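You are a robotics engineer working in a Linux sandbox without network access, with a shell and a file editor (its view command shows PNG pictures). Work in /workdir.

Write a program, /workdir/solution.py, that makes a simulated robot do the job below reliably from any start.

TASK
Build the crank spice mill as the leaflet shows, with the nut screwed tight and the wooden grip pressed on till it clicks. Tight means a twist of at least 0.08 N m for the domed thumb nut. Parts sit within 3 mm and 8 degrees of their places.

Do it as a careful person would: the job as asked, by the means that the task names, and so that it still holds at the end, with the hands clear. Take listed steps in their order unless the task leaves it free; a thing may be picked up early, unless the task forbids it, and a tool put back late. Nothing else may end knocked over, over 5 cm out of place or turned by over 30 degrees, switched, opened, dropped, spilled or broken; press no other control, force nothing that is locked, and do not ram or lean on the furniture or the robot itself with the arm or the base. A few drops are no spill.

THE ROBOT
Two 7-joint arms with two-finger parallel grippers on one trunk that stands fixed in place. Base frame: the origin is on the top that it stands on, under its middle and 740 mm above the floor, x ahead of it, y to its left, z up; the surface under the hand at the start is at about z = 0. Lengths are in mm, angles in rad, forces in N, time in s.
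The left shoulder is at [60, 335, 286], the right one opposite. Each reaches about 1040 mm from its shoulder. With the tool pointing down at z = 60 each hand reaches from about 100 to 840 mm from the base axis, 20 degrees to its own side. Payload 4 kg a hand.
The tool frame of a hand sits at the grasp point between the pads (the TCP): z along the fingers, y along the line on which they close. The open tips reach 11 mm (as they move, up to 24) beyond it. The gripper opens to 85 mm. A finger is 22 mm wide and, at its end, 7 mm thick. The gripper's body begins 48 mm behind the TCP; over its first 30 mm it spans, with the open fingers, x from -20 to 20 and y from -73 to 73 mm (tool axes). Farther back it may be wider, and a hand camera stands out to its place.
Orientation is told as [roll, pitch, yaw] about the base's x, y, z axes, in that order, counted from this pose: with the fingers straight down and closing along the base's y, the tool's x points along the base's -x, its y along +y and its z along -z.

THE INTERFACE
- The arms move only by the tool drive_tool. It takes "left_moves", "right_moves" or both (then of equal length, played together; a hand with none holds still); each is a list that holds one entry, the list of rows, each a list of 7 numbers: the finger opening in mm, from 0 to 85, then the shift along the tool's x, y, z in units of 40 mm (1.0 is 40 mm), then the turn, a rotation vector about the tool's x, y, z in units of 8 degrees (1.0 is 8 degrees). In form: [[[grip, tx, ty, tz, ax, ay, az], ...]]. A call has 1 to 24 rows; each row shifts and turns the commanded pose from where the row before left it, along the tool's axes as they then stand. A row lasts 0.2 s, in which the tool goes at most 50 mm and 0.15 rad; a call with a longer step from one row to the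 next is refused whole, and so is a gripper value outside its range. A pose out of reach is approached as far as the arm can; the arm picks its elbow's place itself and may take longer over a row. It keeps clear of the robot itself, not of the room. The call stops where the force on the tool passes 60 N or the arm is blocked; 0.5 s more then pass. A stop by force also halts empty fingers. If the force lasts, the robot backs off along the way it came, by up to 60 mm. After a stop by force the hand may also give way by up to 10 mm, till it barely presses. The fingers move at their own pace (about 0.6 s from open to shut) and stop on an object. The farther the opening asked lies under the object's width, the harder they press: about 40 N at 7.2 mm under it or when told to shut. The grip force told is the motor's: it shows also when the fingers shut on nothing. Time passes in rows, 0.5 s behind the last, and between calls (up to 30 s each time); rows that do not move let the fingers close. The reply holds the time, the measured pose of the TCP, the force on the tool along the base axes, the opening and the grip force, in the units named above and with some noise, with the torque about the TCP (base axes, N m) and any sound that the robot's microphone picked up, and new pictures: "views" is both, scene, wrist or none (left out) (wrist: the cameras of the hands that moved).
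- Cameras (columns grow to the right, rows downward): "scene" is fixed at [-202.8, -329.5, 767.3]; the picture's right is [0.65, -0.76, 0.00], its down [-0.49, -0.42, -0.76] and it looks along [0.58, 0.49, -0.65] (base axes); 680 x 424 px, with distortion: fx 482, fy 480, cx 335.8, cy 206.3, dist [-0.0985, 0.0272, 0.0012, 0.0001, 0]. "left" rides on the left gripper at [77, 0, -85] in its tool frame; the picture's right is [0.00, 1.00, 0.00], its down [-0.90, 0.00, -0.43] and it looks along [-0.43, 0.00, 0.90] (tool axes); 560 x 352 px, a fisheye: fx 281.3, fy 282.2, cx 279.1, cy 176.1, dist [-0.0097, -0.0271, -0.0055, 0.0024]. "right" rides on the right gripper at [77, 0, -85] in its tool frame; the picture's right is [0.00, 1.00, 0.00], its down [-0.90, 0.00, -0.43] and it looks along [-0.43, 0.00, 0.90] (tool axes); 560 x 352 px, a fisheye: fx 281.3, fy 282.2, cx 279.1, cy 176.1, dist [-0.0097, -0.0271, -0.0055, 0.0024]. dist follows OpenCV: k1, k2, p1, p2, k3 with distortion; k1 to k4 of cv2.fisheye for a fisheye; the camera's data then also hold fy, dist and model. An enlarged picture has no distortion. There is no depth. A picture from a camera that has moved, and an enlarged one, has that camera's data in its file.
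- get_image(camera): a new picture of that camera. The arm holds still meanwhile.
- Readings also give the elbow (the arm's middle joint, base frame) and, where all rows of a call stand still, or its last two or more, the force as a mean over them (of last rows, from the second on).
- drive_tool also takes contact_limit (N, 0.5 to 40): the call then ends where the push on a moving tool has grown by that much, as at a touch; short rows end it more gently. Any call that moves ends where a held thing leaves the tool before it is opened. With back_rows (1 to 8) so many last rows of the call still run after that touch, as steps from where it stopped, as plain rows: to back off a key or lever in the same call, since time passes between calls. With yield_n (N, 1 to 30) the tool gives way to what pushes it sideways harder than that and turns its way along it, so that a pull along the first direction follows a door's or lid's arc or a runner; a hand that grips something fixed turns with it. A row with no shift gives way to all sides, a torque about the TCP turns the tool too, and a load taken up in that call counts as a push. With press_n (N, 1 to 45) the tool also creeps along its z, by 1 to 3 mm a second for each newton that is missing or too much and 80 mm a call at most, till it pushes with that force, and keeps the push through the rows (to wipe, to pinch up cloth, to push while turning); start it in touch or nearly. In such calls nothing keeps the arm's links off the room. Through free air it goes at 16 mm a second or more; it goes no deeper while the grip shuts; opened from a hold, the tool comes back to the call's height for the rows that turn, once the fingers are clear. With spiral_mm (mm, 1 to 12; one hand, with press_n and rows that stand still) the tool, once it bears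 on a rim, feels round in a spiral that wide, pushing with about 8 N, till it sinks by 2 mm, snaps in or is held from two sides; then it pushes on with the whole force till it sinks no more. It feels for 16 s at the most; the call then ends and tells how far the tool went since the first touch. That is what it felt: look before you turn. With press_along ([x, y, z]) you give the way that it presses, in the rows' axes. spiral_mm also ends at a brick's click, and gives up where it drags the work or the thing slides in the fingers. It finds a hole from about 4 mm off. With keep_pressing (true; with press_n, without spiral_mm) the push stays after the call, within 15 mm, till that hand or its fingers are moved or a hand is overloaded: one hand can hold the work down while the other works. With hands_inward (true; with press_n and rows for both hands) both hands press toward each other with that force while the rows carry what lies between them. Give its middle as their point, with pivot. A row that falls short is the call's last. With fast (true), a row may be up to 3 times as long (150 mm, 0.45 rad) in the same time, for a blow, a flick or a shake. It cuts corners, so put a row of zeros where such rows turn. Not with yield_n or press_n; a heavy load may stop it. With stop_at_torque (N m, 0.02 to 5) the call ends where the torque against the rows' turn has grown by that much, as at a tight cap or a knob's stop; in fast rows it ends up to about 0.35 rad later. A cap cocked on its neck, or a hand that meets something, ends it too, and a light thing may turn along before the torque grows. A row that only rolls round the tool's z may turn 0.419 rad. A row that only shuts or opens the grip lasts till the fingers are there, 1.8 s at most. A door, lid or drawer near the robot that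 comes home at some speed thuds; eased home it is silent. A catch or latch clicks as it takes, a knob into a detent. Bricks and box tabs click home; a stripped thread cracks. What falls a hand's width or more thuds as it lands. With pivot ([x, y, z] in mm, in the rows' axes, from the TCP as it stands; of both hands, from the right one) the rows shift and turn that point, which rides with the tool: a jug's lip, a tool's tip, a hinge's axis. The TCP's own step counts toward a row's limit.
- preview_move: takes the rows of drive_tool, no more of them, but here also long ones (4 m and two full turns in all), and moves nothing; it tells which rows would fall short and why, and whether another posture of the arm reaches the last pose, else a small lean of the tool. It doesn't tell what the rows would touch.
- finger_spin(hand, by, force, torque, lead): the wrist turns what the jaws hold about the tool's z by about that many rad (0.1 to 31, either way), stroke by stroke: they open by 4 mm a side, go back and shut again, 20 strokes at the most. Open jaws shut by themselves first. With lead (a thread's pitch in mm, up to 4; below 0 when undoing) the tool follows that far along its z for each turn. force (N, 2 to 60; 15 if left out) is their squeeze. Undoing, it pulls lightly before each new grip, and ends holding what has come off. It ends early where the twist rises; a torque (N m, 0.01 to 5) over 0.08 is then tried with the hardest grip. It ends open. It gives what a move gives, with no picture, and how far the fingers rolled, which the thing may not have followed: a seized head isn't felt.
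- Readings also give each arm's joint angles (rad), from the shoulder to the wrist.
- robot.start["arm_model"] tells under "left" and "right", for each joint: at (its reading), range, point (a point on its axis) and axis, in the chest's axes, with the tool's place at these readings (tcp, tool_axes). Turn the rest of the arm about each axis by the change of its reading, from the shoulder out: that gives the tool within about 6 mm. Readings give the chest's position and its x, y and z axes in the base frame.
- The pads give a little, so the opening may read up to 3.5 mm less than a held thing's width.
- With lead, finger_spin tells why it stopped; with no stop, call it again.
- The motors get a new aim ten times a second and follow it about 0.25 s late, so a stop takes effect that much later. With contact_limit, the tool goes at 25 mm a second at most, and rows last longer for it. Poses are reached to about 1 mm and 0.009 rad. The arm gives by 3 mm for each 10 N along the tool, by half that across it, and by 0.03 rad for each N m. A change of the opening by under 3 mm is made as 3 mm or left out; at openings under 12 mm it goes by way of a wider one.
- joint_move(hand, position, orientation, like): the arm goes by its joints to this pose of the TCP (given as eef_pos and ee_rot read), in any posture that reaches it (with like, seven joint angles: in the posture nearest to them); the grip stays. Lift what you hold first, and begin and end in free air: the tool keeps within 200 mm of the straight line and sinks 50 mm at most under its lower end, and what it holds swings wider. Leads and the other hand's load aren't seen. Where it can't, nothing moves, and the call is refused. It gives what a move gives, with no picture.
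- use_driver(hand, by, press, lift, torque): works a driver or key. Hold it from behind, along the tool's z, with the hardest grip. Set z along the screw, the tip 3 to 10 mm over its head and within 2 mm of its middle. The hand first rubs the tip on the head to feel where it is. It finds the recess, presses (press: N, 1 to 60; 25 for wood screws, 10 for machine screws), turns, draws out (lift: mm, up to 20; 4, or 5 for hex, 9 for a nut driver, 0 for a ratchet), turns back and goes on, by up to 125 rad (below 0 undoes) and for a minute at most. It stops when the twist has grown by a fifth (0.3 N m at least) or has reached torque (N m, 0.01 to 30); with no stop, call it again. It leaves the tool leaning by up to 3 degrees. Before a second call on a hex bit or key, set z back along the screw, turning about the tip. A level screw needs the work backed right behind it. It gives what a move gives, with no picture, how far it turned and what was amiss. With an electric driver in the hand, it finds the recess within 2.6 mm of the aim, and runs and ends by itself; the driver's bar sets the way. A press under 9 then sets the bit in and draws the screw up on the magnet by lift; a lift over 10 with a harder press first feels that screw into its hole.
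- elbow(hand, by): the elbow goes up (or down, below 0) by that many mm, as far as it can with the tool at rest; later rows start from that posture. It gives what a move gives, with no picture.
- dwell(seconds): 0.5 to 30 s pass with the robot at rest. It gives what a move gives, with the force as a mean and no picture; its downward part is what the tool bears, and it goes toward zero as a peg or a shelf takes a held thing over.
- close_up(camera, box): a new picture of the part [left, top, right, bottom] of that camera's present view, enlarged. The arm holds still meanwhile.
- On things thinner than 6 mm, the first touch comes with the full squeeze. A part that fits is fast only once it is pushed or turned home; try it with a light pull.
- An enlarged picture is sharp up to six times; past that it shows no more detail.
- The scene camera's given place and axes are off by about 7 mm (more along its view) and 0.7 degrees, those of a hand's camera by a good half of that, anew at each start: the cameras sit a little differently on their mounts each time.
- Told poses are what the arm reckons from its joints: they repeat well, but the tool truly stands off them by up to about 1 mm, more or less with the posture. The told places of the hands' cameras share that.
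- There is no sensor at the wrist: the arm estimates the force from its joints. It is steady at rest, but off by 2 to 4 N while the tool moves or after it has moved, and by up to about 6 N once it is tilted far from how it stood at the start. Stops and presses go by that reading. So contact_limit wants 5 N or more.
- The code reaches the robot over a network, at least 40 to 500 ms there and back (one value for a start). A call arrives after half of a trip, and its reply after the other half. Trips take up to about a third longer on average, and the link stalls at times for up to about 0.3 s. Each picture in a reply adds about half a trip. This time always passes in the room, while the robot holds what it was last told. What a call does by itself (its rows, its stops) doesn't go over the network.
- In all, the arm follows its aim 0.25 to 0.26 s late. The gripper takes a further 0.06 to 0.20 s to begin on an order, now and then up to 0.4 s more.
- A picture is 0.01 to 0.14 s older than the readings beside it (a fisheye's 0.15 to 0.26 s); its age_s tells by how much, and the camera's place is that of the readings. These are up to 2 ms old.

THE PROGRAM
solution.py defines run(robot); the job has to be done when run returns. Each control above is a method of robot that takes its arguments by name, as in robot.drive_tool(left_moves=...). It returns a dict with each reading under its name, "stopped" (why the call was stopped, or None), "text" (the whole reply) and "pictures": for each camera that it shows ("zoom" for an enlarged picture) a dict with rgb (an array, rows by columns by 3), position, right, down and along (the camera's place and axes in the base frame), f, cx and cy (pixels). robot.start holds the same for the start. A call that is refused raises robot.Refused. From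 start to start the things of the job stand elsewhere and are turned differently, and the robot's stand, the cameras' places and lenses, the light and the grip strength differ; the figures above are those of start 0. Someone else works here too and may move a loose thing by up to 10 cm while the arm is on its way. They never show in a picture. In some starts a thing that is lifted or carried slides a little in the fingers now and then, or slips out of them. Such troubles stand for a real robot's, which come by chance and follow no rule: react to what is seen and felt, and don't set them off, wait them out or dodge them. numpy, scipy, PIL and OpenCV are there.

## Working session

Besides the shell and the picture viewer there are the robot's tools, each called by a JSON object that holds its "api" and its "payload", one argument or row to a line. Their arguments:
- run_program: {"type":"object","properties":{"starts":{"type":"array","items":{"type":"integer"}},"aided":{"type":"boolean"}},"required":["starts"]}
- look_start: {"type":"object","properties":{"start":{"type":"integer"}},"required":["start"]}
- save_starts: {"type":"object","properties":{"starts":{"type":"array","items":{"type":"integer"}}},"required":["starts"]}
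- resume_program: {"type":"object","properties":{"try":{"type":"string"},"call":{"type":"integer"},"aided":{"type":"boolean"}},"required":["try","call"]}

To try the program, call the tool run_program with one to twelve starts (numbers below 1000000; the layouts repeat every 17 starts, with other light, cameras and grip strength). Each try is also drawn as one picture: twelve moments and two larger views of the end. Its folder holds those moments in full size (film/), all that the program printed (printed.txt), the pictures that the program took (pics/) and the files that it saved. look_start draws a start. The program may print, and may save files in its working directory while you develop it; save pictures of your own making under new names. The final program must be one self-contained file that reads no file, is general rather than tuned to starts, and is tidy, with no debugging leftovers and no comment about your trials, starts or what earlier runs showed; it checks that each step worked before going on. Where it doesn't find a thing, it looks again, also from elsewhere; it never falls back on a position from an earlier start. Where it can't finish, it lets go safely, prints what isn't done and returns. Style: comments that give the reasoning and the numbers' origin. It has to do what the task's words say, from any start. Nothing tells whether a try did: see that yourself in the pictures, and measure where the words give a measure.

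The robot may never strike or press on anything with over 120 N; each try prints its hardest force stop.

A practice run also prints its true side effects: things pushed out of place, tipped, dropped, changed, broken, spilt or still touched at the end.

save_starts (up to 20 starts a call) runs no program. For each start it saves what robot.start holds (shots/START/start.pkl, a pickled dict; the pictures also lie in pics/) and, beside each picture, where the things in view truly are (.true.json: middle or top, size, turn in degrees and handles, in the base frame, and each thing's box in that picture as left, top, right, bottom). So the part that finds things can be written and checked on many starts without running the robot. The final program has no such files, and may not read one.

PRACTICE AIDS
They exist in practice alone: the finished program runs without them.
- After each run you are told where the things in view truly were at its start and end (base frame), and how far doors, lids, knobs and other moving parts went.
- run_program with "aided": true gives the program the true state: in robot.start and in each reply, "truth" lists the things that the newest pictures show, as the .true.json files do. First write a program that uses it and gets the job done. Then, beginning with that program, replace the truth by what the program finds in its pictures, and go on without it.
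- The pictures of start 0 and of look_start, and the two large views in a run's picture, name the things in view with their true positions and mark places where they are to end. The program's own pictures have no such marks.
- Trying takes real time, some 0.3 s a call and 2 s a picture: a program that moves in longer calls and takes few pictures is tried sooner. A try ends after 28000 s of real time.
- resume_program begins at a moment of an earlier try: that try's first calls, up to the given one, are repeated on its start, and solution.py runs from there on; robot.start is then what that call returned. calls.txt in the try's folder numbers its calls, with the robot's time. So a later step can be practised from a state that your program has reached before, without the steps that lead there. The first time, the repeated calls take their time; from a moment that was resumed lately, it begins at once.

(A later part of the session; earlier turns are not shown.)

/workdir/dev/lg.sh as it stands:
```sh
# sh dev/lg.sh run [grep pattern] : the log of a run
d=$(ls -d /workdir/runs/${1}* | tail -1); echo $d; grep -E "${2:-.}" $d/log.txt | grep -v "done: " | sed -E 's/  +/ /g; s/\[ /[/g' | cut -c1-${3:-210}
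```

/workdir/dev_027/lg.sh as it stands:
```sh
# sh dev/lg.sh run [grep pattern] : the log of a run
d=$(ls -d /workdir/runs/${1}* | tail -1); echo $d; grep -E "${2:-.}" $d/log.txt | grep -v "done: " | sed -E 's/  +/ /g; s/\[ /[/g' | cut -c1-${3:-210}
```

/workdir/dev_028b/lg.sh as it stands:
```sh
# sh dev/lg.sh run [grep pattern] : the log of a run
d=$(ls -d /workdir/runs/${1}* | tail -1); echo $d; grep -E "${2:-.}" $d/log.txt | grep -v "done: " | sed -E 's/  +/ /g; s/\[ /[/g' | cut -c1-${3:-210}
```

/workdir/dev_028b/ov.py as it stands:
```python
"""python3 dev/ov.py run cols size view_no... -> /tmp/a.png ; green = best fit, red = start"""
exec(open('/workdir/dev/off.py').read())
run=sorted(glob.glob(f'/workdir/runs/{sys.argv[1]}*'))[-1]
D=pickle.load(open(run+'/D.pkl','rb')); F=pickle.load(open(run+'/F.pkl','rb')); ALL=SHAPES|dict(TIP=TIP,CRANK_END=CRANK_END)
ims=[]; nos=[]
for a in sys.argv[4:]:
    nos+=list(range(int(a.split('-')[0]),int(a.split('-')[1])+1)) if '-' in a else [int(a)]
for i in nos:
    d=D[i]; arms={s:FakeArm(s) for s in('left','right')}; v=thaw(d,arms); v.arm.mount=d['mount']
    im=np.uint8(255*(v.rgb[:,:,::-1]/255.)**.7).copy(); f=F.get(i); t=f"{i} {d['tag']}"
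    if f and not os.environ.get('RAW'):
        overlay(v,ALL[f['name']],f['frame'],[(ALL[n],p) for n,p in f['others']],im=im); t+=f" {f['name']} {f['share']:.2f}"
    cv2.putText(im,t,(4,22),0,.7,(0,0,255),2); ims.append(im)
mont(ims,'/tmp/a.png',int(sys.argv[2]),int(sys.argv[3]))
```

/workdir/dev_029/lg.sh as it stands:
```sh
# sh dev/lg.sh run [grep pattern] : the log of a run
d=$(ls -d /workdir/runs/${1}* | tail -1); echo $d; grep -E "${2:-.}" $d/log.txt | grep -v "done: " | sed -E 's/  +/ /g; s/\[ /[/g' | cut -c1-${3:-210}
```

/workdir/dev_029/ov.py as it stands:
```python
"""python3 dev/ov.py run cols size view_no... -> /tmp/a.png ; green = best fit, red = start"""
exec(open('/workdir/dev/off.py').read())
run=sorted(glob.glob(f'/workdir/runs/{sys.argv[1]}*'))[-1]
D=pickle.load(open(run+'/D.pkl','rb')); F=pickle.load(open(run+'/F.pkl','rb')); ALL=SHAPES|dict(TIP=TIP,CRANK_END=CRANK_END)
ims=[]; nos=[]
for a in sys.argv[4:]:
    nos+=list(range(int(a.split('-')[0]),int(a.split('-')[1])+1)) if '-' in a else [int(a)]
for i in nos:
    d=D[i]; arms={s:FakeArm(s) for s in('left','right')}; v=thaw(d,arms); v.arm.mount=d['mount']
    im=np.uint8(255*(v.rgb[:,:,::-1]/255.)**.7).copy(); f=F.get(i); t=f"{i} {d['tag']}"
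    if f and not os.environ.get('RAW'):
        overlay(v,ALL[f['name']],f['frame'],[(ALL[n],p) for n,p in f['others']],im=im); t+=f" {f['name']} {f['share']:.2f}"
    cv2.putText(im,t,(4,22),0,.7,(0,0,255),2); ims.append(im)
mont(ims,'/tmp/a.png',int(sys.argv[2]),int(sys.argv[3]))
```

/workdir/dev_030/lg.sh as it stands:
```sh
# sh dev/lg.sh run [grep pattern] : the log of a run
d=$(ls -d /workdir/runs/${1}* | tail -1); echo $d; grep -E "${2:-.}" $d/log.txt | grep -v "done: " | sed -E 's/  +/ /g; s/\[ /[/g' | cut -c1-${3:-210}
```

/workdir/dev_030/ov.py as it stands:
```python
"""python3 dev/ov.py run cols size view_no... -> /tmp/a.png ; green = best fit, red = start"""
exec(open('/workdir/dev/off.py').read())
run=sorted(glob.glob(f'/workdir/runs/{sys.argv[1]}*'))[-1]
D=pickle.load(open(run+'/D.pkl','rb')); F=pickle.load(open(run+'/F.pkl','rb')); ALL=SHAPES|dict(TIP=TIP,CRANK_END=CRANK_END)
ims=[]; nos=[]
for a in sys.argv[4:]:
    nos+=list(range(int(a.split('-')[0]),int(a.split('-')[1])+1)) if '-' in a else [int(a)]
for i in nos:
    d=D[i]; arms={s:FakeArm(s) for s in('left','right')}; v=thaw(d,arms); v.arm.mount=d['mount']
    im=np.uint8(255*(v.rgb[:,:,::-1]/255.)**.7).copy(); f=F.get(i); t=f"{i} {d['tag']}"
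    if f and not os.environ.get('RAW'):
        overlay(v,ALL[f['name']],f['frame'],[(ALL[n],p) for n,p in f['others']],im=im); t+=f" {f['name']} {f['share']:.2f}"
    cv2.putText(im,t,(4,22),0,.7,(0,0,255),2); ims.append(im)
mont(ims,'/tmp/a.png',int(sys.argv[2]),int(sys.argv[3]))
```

```bash
cd /workdir; sh dev/lg.sh 030_start56 . 200 | tail -42; echo; sh dev/lg.sh 030_start60 . 220 | sed -n '/STEP 10/,$p' | head -60
```

```text
[71 v35 153s] hopper [306.2 481.5 4. ][0. 0. 0.]
[71 v35 153s] cover [196.1 -5.1 4. ][0. 0. 0.]
[71 v35 153s] spindle [376.4 381.1 5. ][0. 0. 0.]
[71 v35 153s] ring burr [4.7 475.4 0. ][0. 0. 0.]
[71 v35 153s] crank [271.5 69.2 4.4][44.3 1. 177.2]
[71 v35 153s] setting ring [301.8 -34.3 4. ][0. 0. 0.]
[71 v35 153s] nut [299.1 -93.2 4. ][0. 0. 0.]
[71 v35 153s] grip [108.5 6.5 0. ][0. 0. 0.]
[71 v35 153s] collar [301.4 19.6 4. ][0. 0. 0.]
[71 v35 153s] mount left [-1.9 1.7 -3.9][-0.2 -0.2 0.4]
[71 v35 153s] mount right [-3.6 0.6 4.8][-0.6 -0.2 -0.1]
[71 v35 153s] STEP 1 real 209s
[75 v37 158s] inspect right body True [0.47 0.49] [290.3 193.5 0. ][0. 0. 20.7] TRUE d[0.7 0.5 0. ] yaw -159 tilt 0
[79 v38 167s] mouth False [290.3 193.5 0. ][0. 0. -69.3]
[83 v39 180s] mouth True [290.3 193.5 0. ][0. 0. -159.3]
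[83 v39 180s] site [340. 193.5 0. ][0. 0. -90.] []
[83 v39 180s] grasp body left cost 0.0 [302.9 160.2 89. ][180. 0. 20.7] open 54 strain 0.0
[95 v41 197s] held body w 33.2 [0.56] [289.9 195.8 -0.2][0.4 0. -159.1] J [-0.3 0.4 0.3 2.3 -0.3 0.5 1.3] TRUE d[0.2 -0.2 0. ] yaw -159 tilt 0
[97 v41 204s] release body [340.2 193.7 -0.2][0.5 -0. -90. ] J [-0.4 0.4 -0. 2.2 -0. 0.5 2. ]
[104 v43 217s] inspect left body True [0.6 0.59] [339.8 194.1 0. ][0. 0. -90.7] TRUE d[0.2 -0.1 0. ] yaw -91 tilt 0
[109 v44 232s] mouth True [339.8 194.1 0. ][0. 0. -90.7]
[109 v44 232s] STEP 2 real 292s
[115 v46 248s] inspect left drawer True [0.61 0.6 ] [165.5 380. 4. ][0. 0. -90.1] TRUE d[0.5 0.1 0.6] yaw -90 tilt 0
[115 v46 248s] trouble: no hand can get at the drawer
[115 v46 248s] at blocker < pick < fetch < enter_drawer < slide_drawer_in < attempt [('left', '[209.3 385.4 172. ][179.8 17.1 20.6]', 84.7), ('right', '[385.1 -282.7 245.6][179.9 0.3 8.2]', 85.1)]
[121 v48 262s] inspect left drawer True [0.61 0.58] [165.5 380. 4. ][0. 0. -90.1] TRUE d[0.5 0.1 0.6] yaw -90 tilt 0
[121 v48 262s] trouble: no hand can get at the drawer
[121 v48 262s] at blocker < pick < fetch < enter_drawer < slide_drawer_in < attempt [('left', '[208.9 383.3 171.8][-179.9 17.2 20.1]', 84.7), ('right', '[385.1 -282.7 245.6][179.9 0.3 8.2]', 85.1)]
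[127 v50 276s] inspect left drawer True [0.62 0.59] [165.4 380.1 4. ][0. 0. -90.2] TRUE d[0.6 -0.1 0.6] yaw -90 tilt 0
[127 v50 276s] trouble: no hand can get at the drawer
[127 v50 276s] at blocker < pick < fetch < enter_drawer < slide_drawer_in < attempt [('left', '[209.6 384.2 172.1][-179.9 17.3 20.1]', 84.7), ('right', '[385.1 -282.7 245.6][179.9 0.3 8.2]', 85.1)]
[133 v52 290s] inspect left drawer True [0.6 0.59] [165.7 380.2 4. ][0. 0. -90.1] TRUE d[0.3 -0.2 0.6] yaw -90 tilt 0
[133 v52 290s] trouble: no hand can get at the drawer
[133 v52 290s] at blocker < pick < fetch < enter_drawer < slide_drawer_in < attempt [('left', '[208.8 384.2 172.6][-179.8 17.1 20.3]', 84.7), ('right', '[385.1 -282.7 245.6][179.9 0.3 8.2]', 85.1)]
[139 v54 304s] inspect left drawer True [0.6 0.6] [165.7 380.1 4. ][0. 0. -90.1] TRUE d[0.3 -0. 0.6] yaw -90 tilt 0
[139 v54 304s] trouble: no hand can get at the drawer
[139 v54 304s] at blocker < pick < fetch < enter_drawer < slide_drawer_in < attempt [('left', '[209.9 384.8 172.6][179.8 17.1 20.2]', 84.7), ('right', '[385.1 -282.7 245.6][179.9 0.3 8.2]', 85.1)]
[139 v54 304s] STEP 3 real 374s
[140 v54 306s] STEP 4 real 376s
[140 v54 306s] STEP 5 real 376s
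[140 v54 306s] STEP 6 real 376s
[142 v54 314s] STEP 7 real 383s

[464 v100 873s] STEP 10 real 1107s
[468 v102 883s] crank [0.59 0.61] [402.6 -90. 180.1][0. 7.3 87.7] TRUE d[-0.2 0.4 -0.2] yaw 88 tilt 7 TRUE d[0.1 0. 0. ] yaw -89 tilt 0 TRUE d[-0.3 0.3 0.5] yaw -79 tilt 0
[473 v104 891s] inspect right nut True [0.51 0.57] [364. -391.2 4. ][0. 0. 0.] TRUE d[-0. 0.2 0. ] yaw -89 tilt 0
[473 v104 891s] grasp nut right cost 0.0 [364. -391.2 29.5][180. 0. 90.] open 38.3 strain 0.0
[486 v106 906s] held nut w 24.1 [0.57] [364.4 -391.5 4.1][-1.8 -0.1 -0.3] J [-0.3 0.6 -0.1 2.3 0.3 0.3 1.5] TRUE d[-0.4 -0.1 -0.4] yaw -89 tilt 0
[489 v107 912s] check nut 0.66 TRUE d[-0. -0. -0.2] yaw -148 tilt 1
[490 v108 912s] entry [0.73] [402.3 -89.8 51. ][0. 0. -85.5] TRUE d[-0.3 -0.2 0.7] yaw 178 tilt 0
[497 v108 922s] lower False [402.5 -89.3 192.6][-0.2 0.1 -60.2] F [-0.8 0.1 4.6]
[508 v108 989s] spin 12.008 [401.1 -89.8 217.2][179.9 0.4 -117.2] 36.0 [-0.25, 0.06, 0.08]
[511 v108 1052s] spin 12.008 [400.9 -88.8 215.5][-180. 0.6 -84.9] 36.4 [-0.15, 0.12, -0.14]
[514 v108 1113s] spin 12.008 [401.6 -89.8 214.2][-179.6 -0.1 -52.1] 35.6 [0.14, 0.24, 0.0]
[516 v108 1140s] STOP finger_spin the twist at the wrist rose to the torque asked for
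[516 v108 1140s] spin 1.902 [402.6 -89.2 214.2][179.9 -0.1 6.3] 36.4 [0.09, 0.32, -0.21]
[519 v108 1154s] STOP finger_spin the twist at the wrist rose to the torque asked for
[519 v108 1154s] spin 0.157 [401.7 -90. 214.4][-179.9 0.3 -9.3] 36.0 [-0.05, 0.36, -0.1]
[534 v110 1177s] crank [0.61 0.53] [399.5 -89.1 176.7][1.3 2.2 84.6] TRUE d[0.5 0.4 1.8] yaw 85 tilt 2 TRUE d[-2.6 1.2 1. ] yaw -156 tilt 1 TRUE d[-0.3 0.3 0.5] yaw -79 tilt 0
[534 v110 1177s] STEP 11 real 1995s
[540 v112 1190s] inspect right grip True [0.47 0.46] [249.2 -407.9 4. ][0. 0. 0.] TRUE d[-0.3 0.9 0.5] yaw -79 tilt 0
[540 v112 1190s] grasp grip right cost 0.45 [250.6 -413. 39.7][180. 25.8 -75. ] open 42.8 strain 0.0
[555 v114 1207s] held grip w 27.6 [0.56] [248.4 -407.9 3.8][1. 0.2 -0.2] J [-0.7 0.6 0.1 2.3 -0.5 0.7 -0.1] TRUE d[-0.9 1.1 -0.1] yaw -79 tilt 0
[559 v115 1215s] check grip 0.59 TRUE d[-1. 0.2 -0.1] yaw -19 tilt 0
[560 v116 1215s] entry [0.59] [398.6 -88.8 176.7][1.3 2.2 84.6] TRUE d[0.5 0.4 1.8] yaw 85 tilt 2
[567 v116 1226s] lower True [406.9 -9.8 191.5][-0.1 0.1 60.2] F [0.3 0.7 1.8]
[568 v116 1228s] lower True [406.4 -9. 188.3][-0.1 -0.2 60.2] F [0.4 0.4 1.2]
[568 v116 1228s] release grip [406.4 -9. 188.3][-0.1 -0.2 60.2] J [0.4 0.7 -0.3 1.2 -0.2 1.5 -0.9]
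[569 v116 1230s] HEARD ['heard: thud']
[587 v116 1264s] pliers 24.8 [4.2 2.2 0.5] [406.5 -1.1 201.3][-90.2 -0.2 177.5]
[591 v116 1272s] trouble: the grip didn't click
[591 v116 1272s] at press_grip_on < attempt [('left', '[412.4 58.8 201.6][104.1 90. 11.3]', 66.4), ('right', '[296.8 -559.7 244.3][-179.7 -0.1 -44.3]', 38.4)]
[600 v116 1287s] pliers 24.8 [4.8 2.7 2.8] [406.4 -1.3 201. ][-90.6 -0.1 177.3]
[604 v116 1295s] trouble: the grip didn't click
[604 v116 1295s] at press_grip_on < attempt [('left', '[412.8 58.8 201.5][83.7 90. -9.1]', 66.8), ('right', '[296.7 -559.7 244.3][-179.7 -0.1 -44.3]', 38.4)]
[615 v116 1312s] pliers 24.8 [4.7 1.6 -0.7] [406.7 -0.9 200.3][-90.4 0.2 177.2]
[619 v116 1320s] trouble: the grip didn't click
[619 v116 1320s] at press_grip_on < attempt [('left', '[412.9 59.1 201.9][-107.1 89.6 160.3]', 66.0), ('right', '[296.7 -559.7 244.3][-179.7 -0.1 -44.3]', 38.4)]
[627 v116 1334s] pliers 24.8 [4.3 2. 0.3] [406.7 -1.3 200.7][-90.3 0.1 177.3]
[631 v116 1342s] trouble: the grip didn't click
[631 v116 1342s] at press_grip_on < attempt [('left', '[413. 58.8 201.5][-156.5 89.8 110.8]', 66.4), ('right', '[296.7 -559.7 244.3][-179.7 -0.1 -44.3]', 38.4)]
[640 v116 1357s] pliers 24.8 [2.9 1.7 1.9] [406.7 -1.1 200.4][-90.6 -0.2 177.6]
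[644 v116 1366s] trouble: the grip didn't click
[644 v116 1366s] at press_grip_on < attempt [('left', '[412.9 59. 200.9][-117.8 89.8 149.6]', 66.4), ('right', '[296.7 -559.7 244.3][-179.7 -0.1 -44.3]', 38.4)]
[644 v116 1366s] STEP 12 real 2259s
[644 v116 1366s] STEP 13 real 2259s
[644 v116 1366s] STEP 14 real 2259s
[644 v116 1366s] STEP 15 real 2259s
[646 v116 1372s] STEP 16 real 2263s
```

```bash
cd /workdir; export OMP_NUM_THREADS=1; python3 dev/ov.py 030_start60 4 420 108-115; ls runs/030_start60 runs/030_start60/film; sed -n '555,572p' runs/030_start60/calls.txt | cut -c1-260; (python3 dev/kin.py 5 0 1 2 3 4 6 7 8 > /tmp/ka.txt 2>&1 &); (python3 dev/kin.py 9 10 11 12 13 14 15 16 > /tmp/kb.txt 2>&1 &)
```

```text
runs/030_start60:
D.pkl
F.pkl
calls.txt
film
film.png
log.txt
pics
printed.txt
solution.py
state0.pkl
state1.pkl
state10.pkl
state11.pkl
state12.pkl
state13.pkl
state14.pkl
state15.pkl
state16.pkl
state2.pkl
state3.pkl
state4.pkl
state5.pkl
state6.pkl
state7.pkl
state8.pkl
state9.pkl

runs/030_start60/film:
00_0s.png
01_37s.png
02_91s.png
03_149s.png
04_216s.png
05_305s.png
06_477s.png
07_659s.png
08_822s.png
09_989s.png
10_1236s.png
11_1372s.png
555 1207.1 s close_up
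556 1208.6 s drive_tool
557 1212.7 s drive_tool
558 1215.1 s drive_tool
559 1215.2 s close_up
560 1215.6 s close_up
561 1217.1 s drive_tool
562 1218.1 s drive_tool
563 1219.2 s drive_tool
564 1220.2 s drive_tool
565 1221.2 s drive_tool
566 1222.2 s drive_tool
567 1226.0 s drive_tool
568 1228.2 s drive_tool
569 1229.6 s drive_tool
570 1231.4 s drive_tool
571 1235.9 s drive_tool
572 1238.7 s drive_tool
```

View /tmp/a.png

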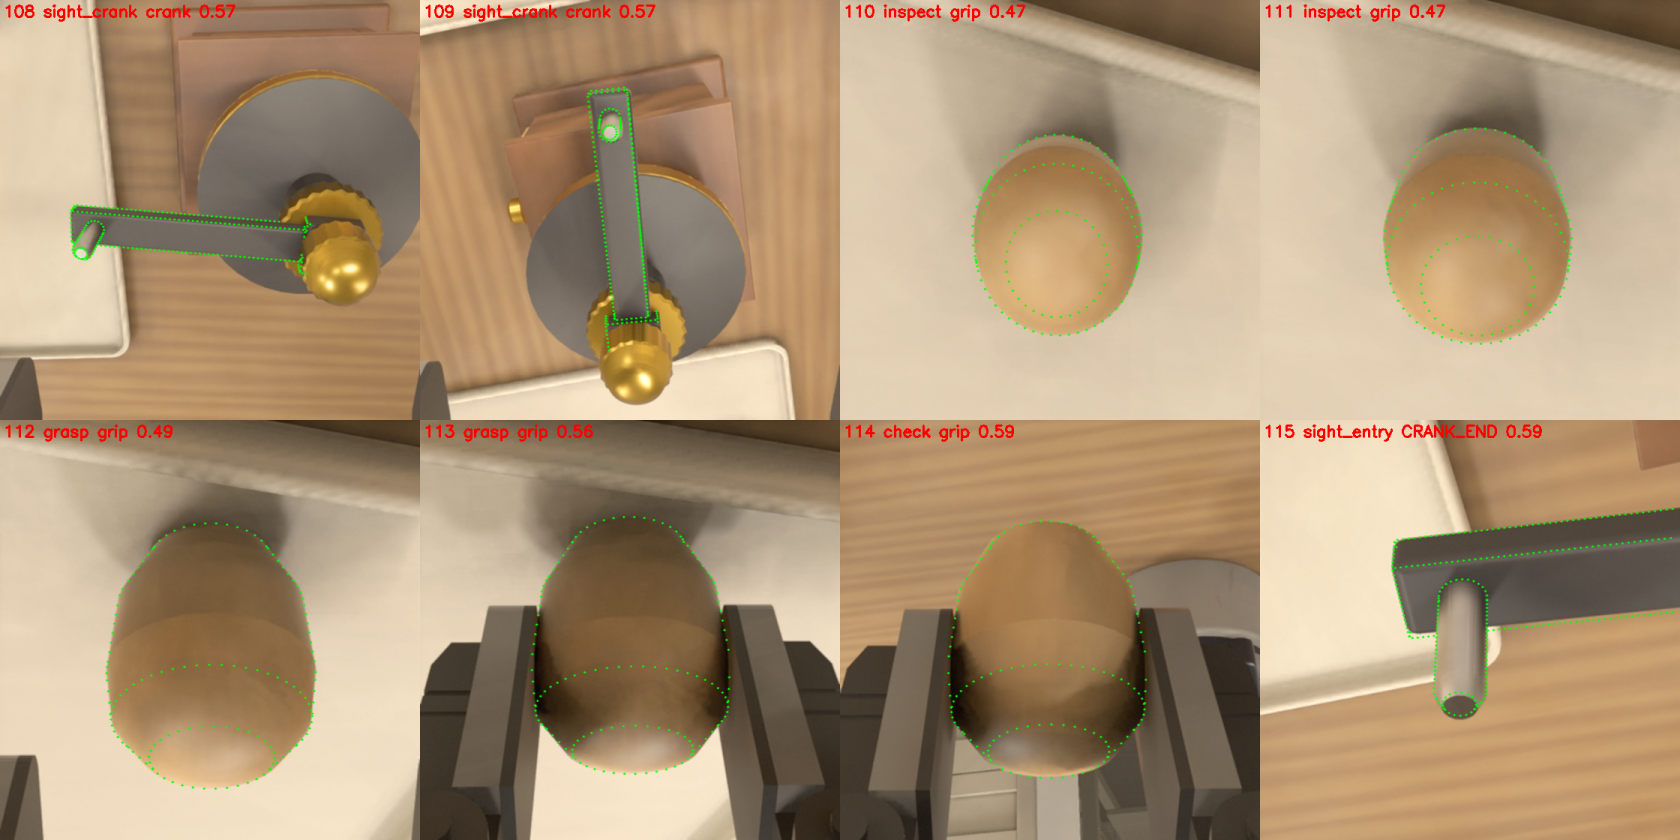

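```bash
cd /workdir; sh dev/lg.sh 030_start58 . 200 | sed -n '/STEP 3/,/STEP 4/p' | cut -d' ' -f4- | grep -v '^at'; echo; sh dev/lg.sh 030_start59 . 200 | sed -n '/STEP 9/,/STEP 10/p' | cut -d' ' -f4-| grep -v '^at'; echo; for d in runs/02[89]_* runs/030_*; do echo $d $(sed -n '/grasp grip/,/release grip/p' $d/log.txt | grep -E 'lower|grasp grip|check|entry' | sed -E 's/^\[[^]]*\] //; s/grasp grip (l|r)[a-z]* cost ([0-9.]*).*/\1\2/; s/lower (.)[a-z]* \[[^]]* ([0-9.]+) *\]\[.*/\1\2/; s/check.*TRUE d(\[[^]]*\]).*/\1/; s/entry.*TRUE d(\[[^]]*\]).*/\1/' | tr -s ' '); done
```

```text
STEP 3 real 513s
inspect left ring burr True [0.63 0.62] [168.1 340.5 0. ][0. 0. 0.] TRUE d[-0.1 -0.5 0. ] yaw -129 tilt 0
grasp ring burr left cost 0.65 [173.7 340.5 43.3][180. 37.2 -0. ] open 67 strain 0.15
held ring burr w 51.2 [0.46] [166.7 340.2 0.3][-0.1 0.4 0.3] J [0. 0.7 -0. 2.3 -0. 0.7 -0. ] TRUE d[1.7 -0.6 0.1] yaw -129 tilt 0
check ring burr 0.69 TRUE d[2.2 0.8 1.1] yaw -85 tilt 0
entry [0.54] [403.6 96.1 0. ][0. 0. -90.5] TRUE d[0.4 -0.1 -0. ] yaw -91 tilt 0
lower True [403.6 96.1 85.9][-0.3 0.1 44.9] F [-1.2 -0.5 -1.8]
lower True [403.3 95.6 85.6][-0.3 0.1 44.9] F [-0.6 -0.5 -2.4]
lower True [403.4 95.8 85.1][-0.3 0.1 44.9] F [-1.1 -1.6 0. ]
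trouble: the ring burr catches 17.1 mm over its seat
load ring burr [403.3 96.1 95.8][-0.3 0.1 44.9] TRUE d[2.7 1.8 0.2] yaw -85 tilt 4
check ring burr 0.53 SLID [1.9 -0.2 0.1][-0.5 -3.9 -0. ] TRUE d[1.5 1.5 0.9] yaw -85 tilt 4
entry [0.58] [403.8 95.9 0. ][0. 0. -90.4] TRUE d[0.2 0.1 -0. ] yaw -91 tilt 0
lower True [404. 95.3 84.9][-0.2 -0.2 44.7] F [-1. -1.2 -2. ]
lower True [404.4 95.1 84.6][-0.3 -0.1 44.8] F [-2. -0.8 -0.5]
lower True [404.3 94.9 84.5][-0.2 0.2 44.9] F [-1.2 -1. 0.1]
trouble: the ring burr catches 16.5 mm over its seat
load ring burr [404.3 96.3 95.9][0.3 -0.1 44.7] TRUE d[2.6 1.8 0.1] yaw -86 tilt 4
check ring burr 0.52 SLID [3.8 -0.6 0.4][-1.5 -8.2 -0. ] TRUE d[-0.4 -1.7 0.4] yaw 109 tilt 4
lower False [239.2 66.2 -0.2][-0.2 0.1 -119.9] F [-0.1 0.6 -0.5]
release ring burr [239.2 66.2 -0.2][-0.2 0.1 -119.9] J [-1.3 0.9 0.1 1.8 -0.6 1.2 -0.2]
inspect left ring burr True [0.73 0.66] [237.9 65. 0. ][0. 0. -119.9] TRUE d[0.1 -0. 0. ] yaw 109 tilt 0
grasp ring burr left cost 0.0 [237.9 65. 40.8][-180. 0. -74.9] open 67 strain 0.0
held ring burr w 51.6 [0.77] [237.6 65.6 0.2][-0.3 0.3 -119.9] J [-0.9 0.5 0.1 2.3 -0.2 0.4 -0.1] TRUE d[0.4 -0.5 -0. ] yaw 109 tilt 0
check ring burr 0.74 TRUE d[0.5 -0.1 -0.2] yaw 154 tilt 0
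entry [0.65] [403.6 95.8 0. ][0. 0. -90.5] TRUE d[0.4 0.2 -0. ] yaw -91 tilt 0
lower False [403.7 95.3 68. ][-0.1 -0.1 -75. ] F [-0.6 0. 0. ]
release ring burr [403.7 95.3 68. ][-0.1 -0.1 -75. ] J [-0.6 0.5 0. 1.9 -0. 0.7 0.1]
STEP 4 real 762s

STEP 9 real 1104s
inspect right crank True [0.73 0.71 0.57] [511.8 -69.7 12.8][-0.6 0.2 -116.5] TRUE d[0.3 0.2 -0.6] yaw -116 tilt 0
grasp crank right cost 0.89 [491. -112.1 39.3][-179.4 -14.5 63.3] open 18.6 strain 0.0
held crank w 12.2 [0.71] [512.2 -69.5 13.4][0.9 0.5 -116.6] J [0.4 0.7 0. 1.9 -0.5 0.4 1.2] TRUE d[0.2 -0.1 -1.1] yaw -117 tilt 0
check crank 0.68 TRUE d[-0.4 -0.2 -1.4] yaw -90 tilt 1
entry [0.72] [404.6 170.3 51. ][0. 0. 41.] TRUE d[0.4 -0.3 0.7] yaw -30 tilt 0
lower False [404.7 170.7 189.5][0.2 -0.1 -49.3] F [0.5 -0.8 0.5]
lower True [404.7 170.1 184.1][-0.2 0.2 -48.7] F [-0.1 -0.5 -2.3]
lower True [404.5 170.1 183.7][-0.1 0.2 -48.7] F [-0.5 -0.1 -1.1]
lower True [405. 170.2 183.2][-0.1 0.3 -48.6] F [0.9 -2. 0.5]
trouble: the crank catches 5.2 mm over its seat
load crank [404.2 170.3 207.8][-0.1 0.2 -48.7] TRUE d[0.4 -0.4 -0.6] yaw -49 tilt 5
check crank 0.67 SLID [0. 0.2 2.7][-0.3 3.7 -0.1] TRUE d[-0.2 -0. -0. ] yaw -90 tilt 5
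entry [0.8] [404.5 169.9 51. ][0. 0. 59.7] TRUE d[-0.5 0.1 0.7] yaw -30 tilt 0
lower False [404.2 170.2 189.4][0. 0.4 -120. ] F [-0.1 0.8 -0.3]
lower False [404.3 170.5 177.1][-0.1 0.1 -120. ] F [-0.4 -0.6 3.4]
release crank [404.5 170.6 177.9][0.2 -0.1 -89.7] J [0.9 0.6 0.1 1.4 -0.2 1.1 0.8]
STEP 10 real 1263s

runs/028_start13 r0.45 [-0.6 -0.5 0.7] [-0.6 0.3 -1.7] F183.4
runs/028_start14 r0.65 [-0.5 0.4 0.5] [-0.1 0.1 -0.6] F184.1
runs/028_start15 l0.0 [-0.8 0.5 0. ] [-0.5 -0.6 -1. ] F182.9
runs/028_start16
runs/028_start19 r0.65 [-1.3 0.1 0.3] [ 0.1 -0.4 -0.4] F183.3
runs/028_start21 r0.65 [ 0.5 -0.2 0.7] [0.3 0.3 1.2] F183.
runs/028_start22
runs/028_start24
runs/028_start25 l0.0 [-1. -0. 0.] [0.2 0.6 0.8] F182.7
runs/028_start26
runs/028_start28
runs/028_start29
runs/029_start34 l0.0 [-0.8 -0.7 -0.3] [-0.5 -0.4 0.3] F182.6
runs/029_start35
runs/029_start38 r0.65
runs/029_start39 l0.25 [-0.2 -0.1 0.9] [-0.4 -0.4 0.1] F182.6
runs/029_start41
runs/029_start42
runs/029_start43 r0.45 [-0.1 -1. -0.1] [-0.3 1.1 -0.9] F183.4
runs/029_start44 r0.45 [ 0.5 -1.2 0.3] [0. 0.3 0.2] F184.
runs/029_start45
runs/029_start46 r0.0 [-0.4 -0.8 -1.1] [-0.1 0.3 -0.7] F183.2
runs/029_start49 l0.0 [-0.1 0.7 -0.1] [-0.8 -0.1 -0.8] F183.3
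runs/029_start50 r0.65 [ 0.5 -0.6 -0.4] [-0.2 -0.3 -0.9] F183.7
runs/030_start52 r0.45 [-1.2 0.5 0.3] [ 0. -0.4 -0.6] F182.4
runs/030_start54 r0.65 [-0.8 0.3 0.4] [ 0. -0.3 -0.4] F182.8
runs/030_start56
runs/030_start58 r0.45 [ 1.1 -0.4 -0.6] [ 0.9 -0.7 -1.1] F183.1
runs/030_start59 l0.0 [-0.7 -0.4 0.4] [-0.2 -0.4 -0.5] F183.4
runs/030_start60 r0.45 [-1. 0.2 -0.1] [0.5 0.4 1.8] T191.5 T188.3
runs/030_start62 r0.65 [-1. 0.3 0. ] [-0. -0.1 -1.6] T189.8 F183.5
runs/030_start65 r0.65 [ 0.2 -1. 0.5] [ 0.5 -0.8 -0.1] F184.3
```

```bash
cd /workdir; cat dev/p4_fit.py; sed -n 1,75p dev/p2_view.py; cat /tmp/ka.txt /tmp/kb.txt | cut -c1-220
```

```text
# ======================================================================================
# Fitting a shape to the edges in pictures
# ======================================================================================

SLIDE, SWIVEL, LIFT, TILT = (0, 1), (5,), (2,), (3, 4)  # the six freedoms, by their index
VIEW_SLACK = 0.35  # mm by which single views may disagree, as the told poses are a little off
COMPASS = np.arange(12) * np.pi / 12
MOUNT_SWAY = (5, 5, 5, 0.01, 0.01, 0.01)  # a hand camera's told place is off by 4 mm, 0.4 degrees


def tones(view):
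    """The picture on a scale on which edges are about as strong in shade as in light."""
    if not hasattr(view, "tones"):
        view.tones = np.log(view.rgb.astype(np.float32) + 25)
    return view.tones


def visible_edges(shape, frame, view, others=()):
    """Points and directions (base frame) of the shape's edges that the view shows."""
    eye = view.camera[:3, 3]
    edges = shape.edges(carry(inverse(frame), eye))
    points, directions = carry(frame, edges[:, :3]), edges[:, 3:] @ frame[:3, :3].T
    keep = view.shows(view.project(points), 4)
    keep &= np.linalg.norm(np.cross(directions, unit(points - eye)), axis=1) > 0.2
    if view.arm:
        local = carry(inverse(view.tool), points)
        for block in gripper(view.opening)[3:]:
            keep &= ~block.crossed(local, view.arm.mount[:3, 3])
    for other, place in others:
        into = inverse(place)
        keep &= ~other.hides(carry(into, points), carry(into, eye))
    return points[keep], directions[keep]


class Edges:
    """The steps in brightness or colour that a view shows across a set of model edges."""

    def __init__(self, view, points, directions, span):
        self.view, self.points = view, points
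        pixels = view.project(points)
        along = unit(view.project(points + 0.2 * directions) - pixels)
        across = along[:, ::-1] * [1, -1]
        # How many pixels an edge moves across itself for a mm along each base axis.
        self.rate = np.stack([np.sum((view.project(points + axis) - pixels) * across, axis=1)
                              for axis in np.eye(3) * 0.1], axis=1) / 0.1
        self.scale = np.linalg.norm(self.rate, axis=1) + 1e-6
        self.rate /= self.scale[:, None]
        self.across = across
        reach = int(np.clip(span * np.median(self.scale), 4, 70)) + 3
        steps = np.arange(-reach, reach + 1)
        lines = pixels[:, None] + steps[None, :, None] * across[:, None]
        profile = sum(sample(tones(view), lines + side * along[:, None]) for side in (-2, 0, 2)) / 3
        slope = cv2.sepFilter2D(profile, -1, np.array([-1, -2, 0, 2, 1]) / 8, np.ones(1))
        strength = np.sqrt(np.mean(slope ** 2, axis=2)) * view.shows(lines)
        before, middle, after = strength[:, 1:-3], strength[:, 2:-2], strength[:, 3:-1]
        peak = (middle > before) & (middle >= after)
        fine = 0.5 * (before - after) / np.minimum(before - 2 * middle + after, -1e-9)
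        self.offsets = (steps[2:-2] + np.where(peak, fine, 0)) / self.scale[:, None]
        # Grain and wood figure stay near 0.005 a pixel; real edges reach 0.03 and more.
        self.weights = peak * middle ** 2 / (middle ** 2 + 0.016 ** 2)

    def rates(self, pivot, axes):
        """How far each edge moves across itself for a shift along, and a turn about, the axes."""
        return np.hstack([self.rate @ axes, np.cross(self.points - pivot, self.rate) @ axes])

    def match(self, moved, width):
        """For edges moved across by so many mm: the gap to the likeliest step, and its weight."""
        width = np.maximum(width, 0.7 / self.scale)[:, None]
        gaps = self.offsets - moved[:, None]
        likely = self.weights * np.exp(-0.5 * (gaps / width) ** 2)
        best = np.arange(len(gaps)), likely.argmax(axis=1)
        return gaps[best], likely[best]

    def share(self, weights):
        """The share of the edges that is borne out, in the direction where that is least:
        the long lines of a rim or of the wood's figure don't pass for a whole thing."""
        facing = (self.across @ [np.cos(COMPASS), np.sin(COMPASS)]) ** 2 + 0.02
        return np.min(weights @ facing / (facing.sum(axis=0) + 2))  # a few points prove little


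class Fit:
    """A shape's fitted pose, with the share of its edges that each view bears out."""

    def __init__(self, frame, shares, counts):
        self.frame, self.shares = frame, np.array(shares)
        self.count = int(np.sum(counts))
        self.share = float(np.average(shares, weights=np.add(counts, 1e-6))) if shares else 0.0


def share_of(found):
    return found.share


def fit(shape, frame, views, free, doubt=2.0, others=(), axes=None, sway=None, calibrate=()):
    """Move a shape from a pose that is some `doubt` mm off until its edges meet those in the
    views. `free` lists the freedoms, along and about `axes` (the base's if left out); `sway`
    tells how far each may be expected to go (mm or rad). The camera mounts of the arms in
    `calibrate` are fitted as well."""
    axes = np.eye(3) if axes is None else axes
    free = list(free)
    sway = np.array([20, 20, 20, 0.5, 0.5, 1.0] if sway is None else sway, float)[free]
    # The unknowns: the freedoms, six for each mount, and a small shift of each view.
    mounts = {arm: len(free) + 6 * k + np.arange(6) for k, arm in enumerate(calibrate)}
    kept = len(free) + 6 * len(mounts)
    stiffness = np.concatenate([sway, np.tile(MOUNT_SWAY, len(mounts)),
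                                np.full(3 * len(views), VIEW_SLACK)]) ** -2.0
    total = np.zeros(len(stiffness))
    widths = [max(doubt * 0.55 ** k, shape.grain) for k in range(9)
              if doubt * 0.55 ** (k - 1) > shape.grain] + [shape.grain]
    shares, counts = [], []
    for width in widths:
        pivot = carry(frame, shape.middle)
        sets = []
        for k, view in enumerate(views):
            points, directions = visible_edges(shape, frame, view, others)
            if len(points) < 6:
                continue
            edges = Edges(view, points, directions, 3.5 * width + 1)
            effect = np.zeros((len(points), len(stiffness)))
            effect[:, :len(free)] = edges.rates(pivot, axes)[:, free]
            if view.arm in mounts:
                effect[:, mounts[view.arm]] = -edges.rates(view.camera[:3, 3], view.camera[:3, :3])
            effect[:, kept + 3 * k:kept + 3 * k + 3] = edges.rate * (len(views) > 1)
            sets.append((edges, effect))
        taken = total * (np.arange(len(total)) < kept)  # what frame and mounts already hold
        for _ in range(6):
            normal, pull = np.diag(stiffness), -stiffness * total
            shares, counts = [], []
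            for edges, effect in sets:
                gaps, weights = edges.match(effect @ (total - taken), width)
                shares.append(edges.share(weights))
                counts.append(len(weights))
                # Neighbouring points share their errors: about four count as one.
                weights = weights / (4 * np.maximum(width, 0.7 / edges.scale) ** 2)
                normal = normal + effect.T @ (effect * weights[:, None])
                pull = pull + effect.T @ (gaps * weights)
            total = total + np.linalg.solve(normal, pull)
        change, step = total - taken, np.zeros(6)
        step[free] = change[:len(free)]
        frame = pose(turn(axes @ step[3:]), pivot + axes @ step[:3]) @ shifted(frame, -pivot)
        for arm, columns in mounts.items():
            arm.mount = arm.mount @ pose(turn(change[columns[3:]]), change[columns[:3]])
    return Fit(frame, shares, counts)


# ======================================================================================
# Pictures
# ======================================================================================

def told_camera(picture):
    axes = np.stack([picture["right"], picture["down"], picture["along"]], axis=1)
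    return pose(Rotation.from_matrix(axes).as_matrix(), picture["position"])


class View:
    """A picture with its lens and its place. A hand camera's place is reckoned from the
    tool's pose and the arm's mount, so that a later calibration improves old views too."""

    def __init__(self, picture, arm=None):
        self.rgb = np.ascontiguousarray(picture["rgb"])
        self.focal = np.array([picture["f"], picture.get("fy", picture["f"])], float)
        self.centre = np.array([picture["cx"], picture["cy"]], float)
        self.lens = picture.get("model")
        self.dist = picture.get("dist")
        self.size = np.array(self.rgb.shape[1::-1])
        self.told = told_camera(picture)
        self.arm = arm
        self.tool = arm.pose if arm else None
        self.opening = arm.width if arm else None

    @property
    def camera(self):
        return self.tool @ self.arm.mount if self.arm else self.told

    def project(self, points):
        """Pixels of points of the base frame."""
        return self.pixels(carry(inverse(self.camera), points))

    def pixels(self, points):
        """Pixels of points of the camera's frame, by OpenCV's lens models."""
        across, depth = points[..., :2], points[..., 2:]
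        if self.lens == "fisheye":
            radius = np.linalg.norm(across, axis=-1, keepdims=True) + 1e-9
            angle = np.minimum(np.arctan2(radius, depth), 1.5)
            flat = across / radius * angle * np.polyval([*self.dist[::-1], 1], angle ** 2)
        else:
            flat = across / np.maximum(depth, 1e-3)
            if self.lens:
                k1, k2, p1, p2, k3 = self.dist
                x, y = flat[..., :1], flat[..., 1:]
                r2 = x * x + y * y
                skew = np.concatenate([2 * p1 * x * y + p2 * (r2 + 2 * x * x),
                                       2 * p2 * x * y + p1 * (r2 + 2 * y * y)], axis=-1)
                flat = flat * np.polyval([k3, k2, k1, 1], r2) + skew
        return flat * self.focal + self.centre

    def rays(self, pixels):
        """Unit rays in the camera's frame, for a fisheye or an enlarged picture."""
        flat = (np.asarray(pixels, float) - self.centre) / self.focal
        if self.lens != "fisheye":
            return unit(np.concatenate([flat, np.ones_like(flat[..., :1])], axis=-1))
        radius = angle = np.linalg.norm(flat, axis=-1, keepdims=True) + 1e-9
        for _ in range(10):
            angle = radius / np.polyval([*self.dist[::-1], 1], angle ** 2)
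        return np.concatenate([flat / radius * np.sin(angle), np.cos(angle)], axis=-1)

    def shows(self, pixels, margin=2):
        inside = np.all((pixels >= margin) & (pixels <= self.size - 1 - margin), axis=-1)
        if self.lens == "fisheye":  # its corners are black beyond about 1 rad off the axis
            inside &= np.linalg.norm((pixels - self.centre) / self.focal, axis=-1) < 0.97
        return inside


def sample(image, pixels):
    """An image's values at an array of pixel places with two leading axes."""
    pixels = pixels.astype(np.float32)
    return cv2.remap(image, pixels[..., 0], pixels[..., 1], cv2.INTER_LINEAR,
                     borderMode=cv2.BORDER_REPLICATE)


5 UNDONE slide the drawer in 10s calls 71 t 204 worst (1.16, 'left', '<__main__.Ar', [212.0, 386.0, 245.0], [0.4, -0.0, 0.0, 2.2, 0.0, 1.3, 0.0], 359) 
     body:l 
     ! slide_drawer_in: trouble: no hand can get at the drawer @blocker<pick<fetch<enter_drawer
0 OK 78s calls 292 t 759 worst (0.63, 'right', 'screw_nut_on', [400.0, 153.0, 251.0], [1.0, 0.9, 0.0, 0.6, 0.1, 1.8, 0.6], 706) 
     body:l draw:l draw:r ring:l spin:l hopp:l cove:l coll:l sett:r cran:r nut:l grip:l nut:l
9 OK 69s calls 277 t 741 worst (0.63, 'right', 'setting ring', [364.0, -386.0, 249.0], [-0.2, 0.1, 0.0, 2.0, -0.0, 1.1, 1.8], 413) 
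     body:l draw:l ring:r spin:l hopp:l cove:r0.4 coll:r sett:r cran:r nut:r grip:r0.4 nut:r
```

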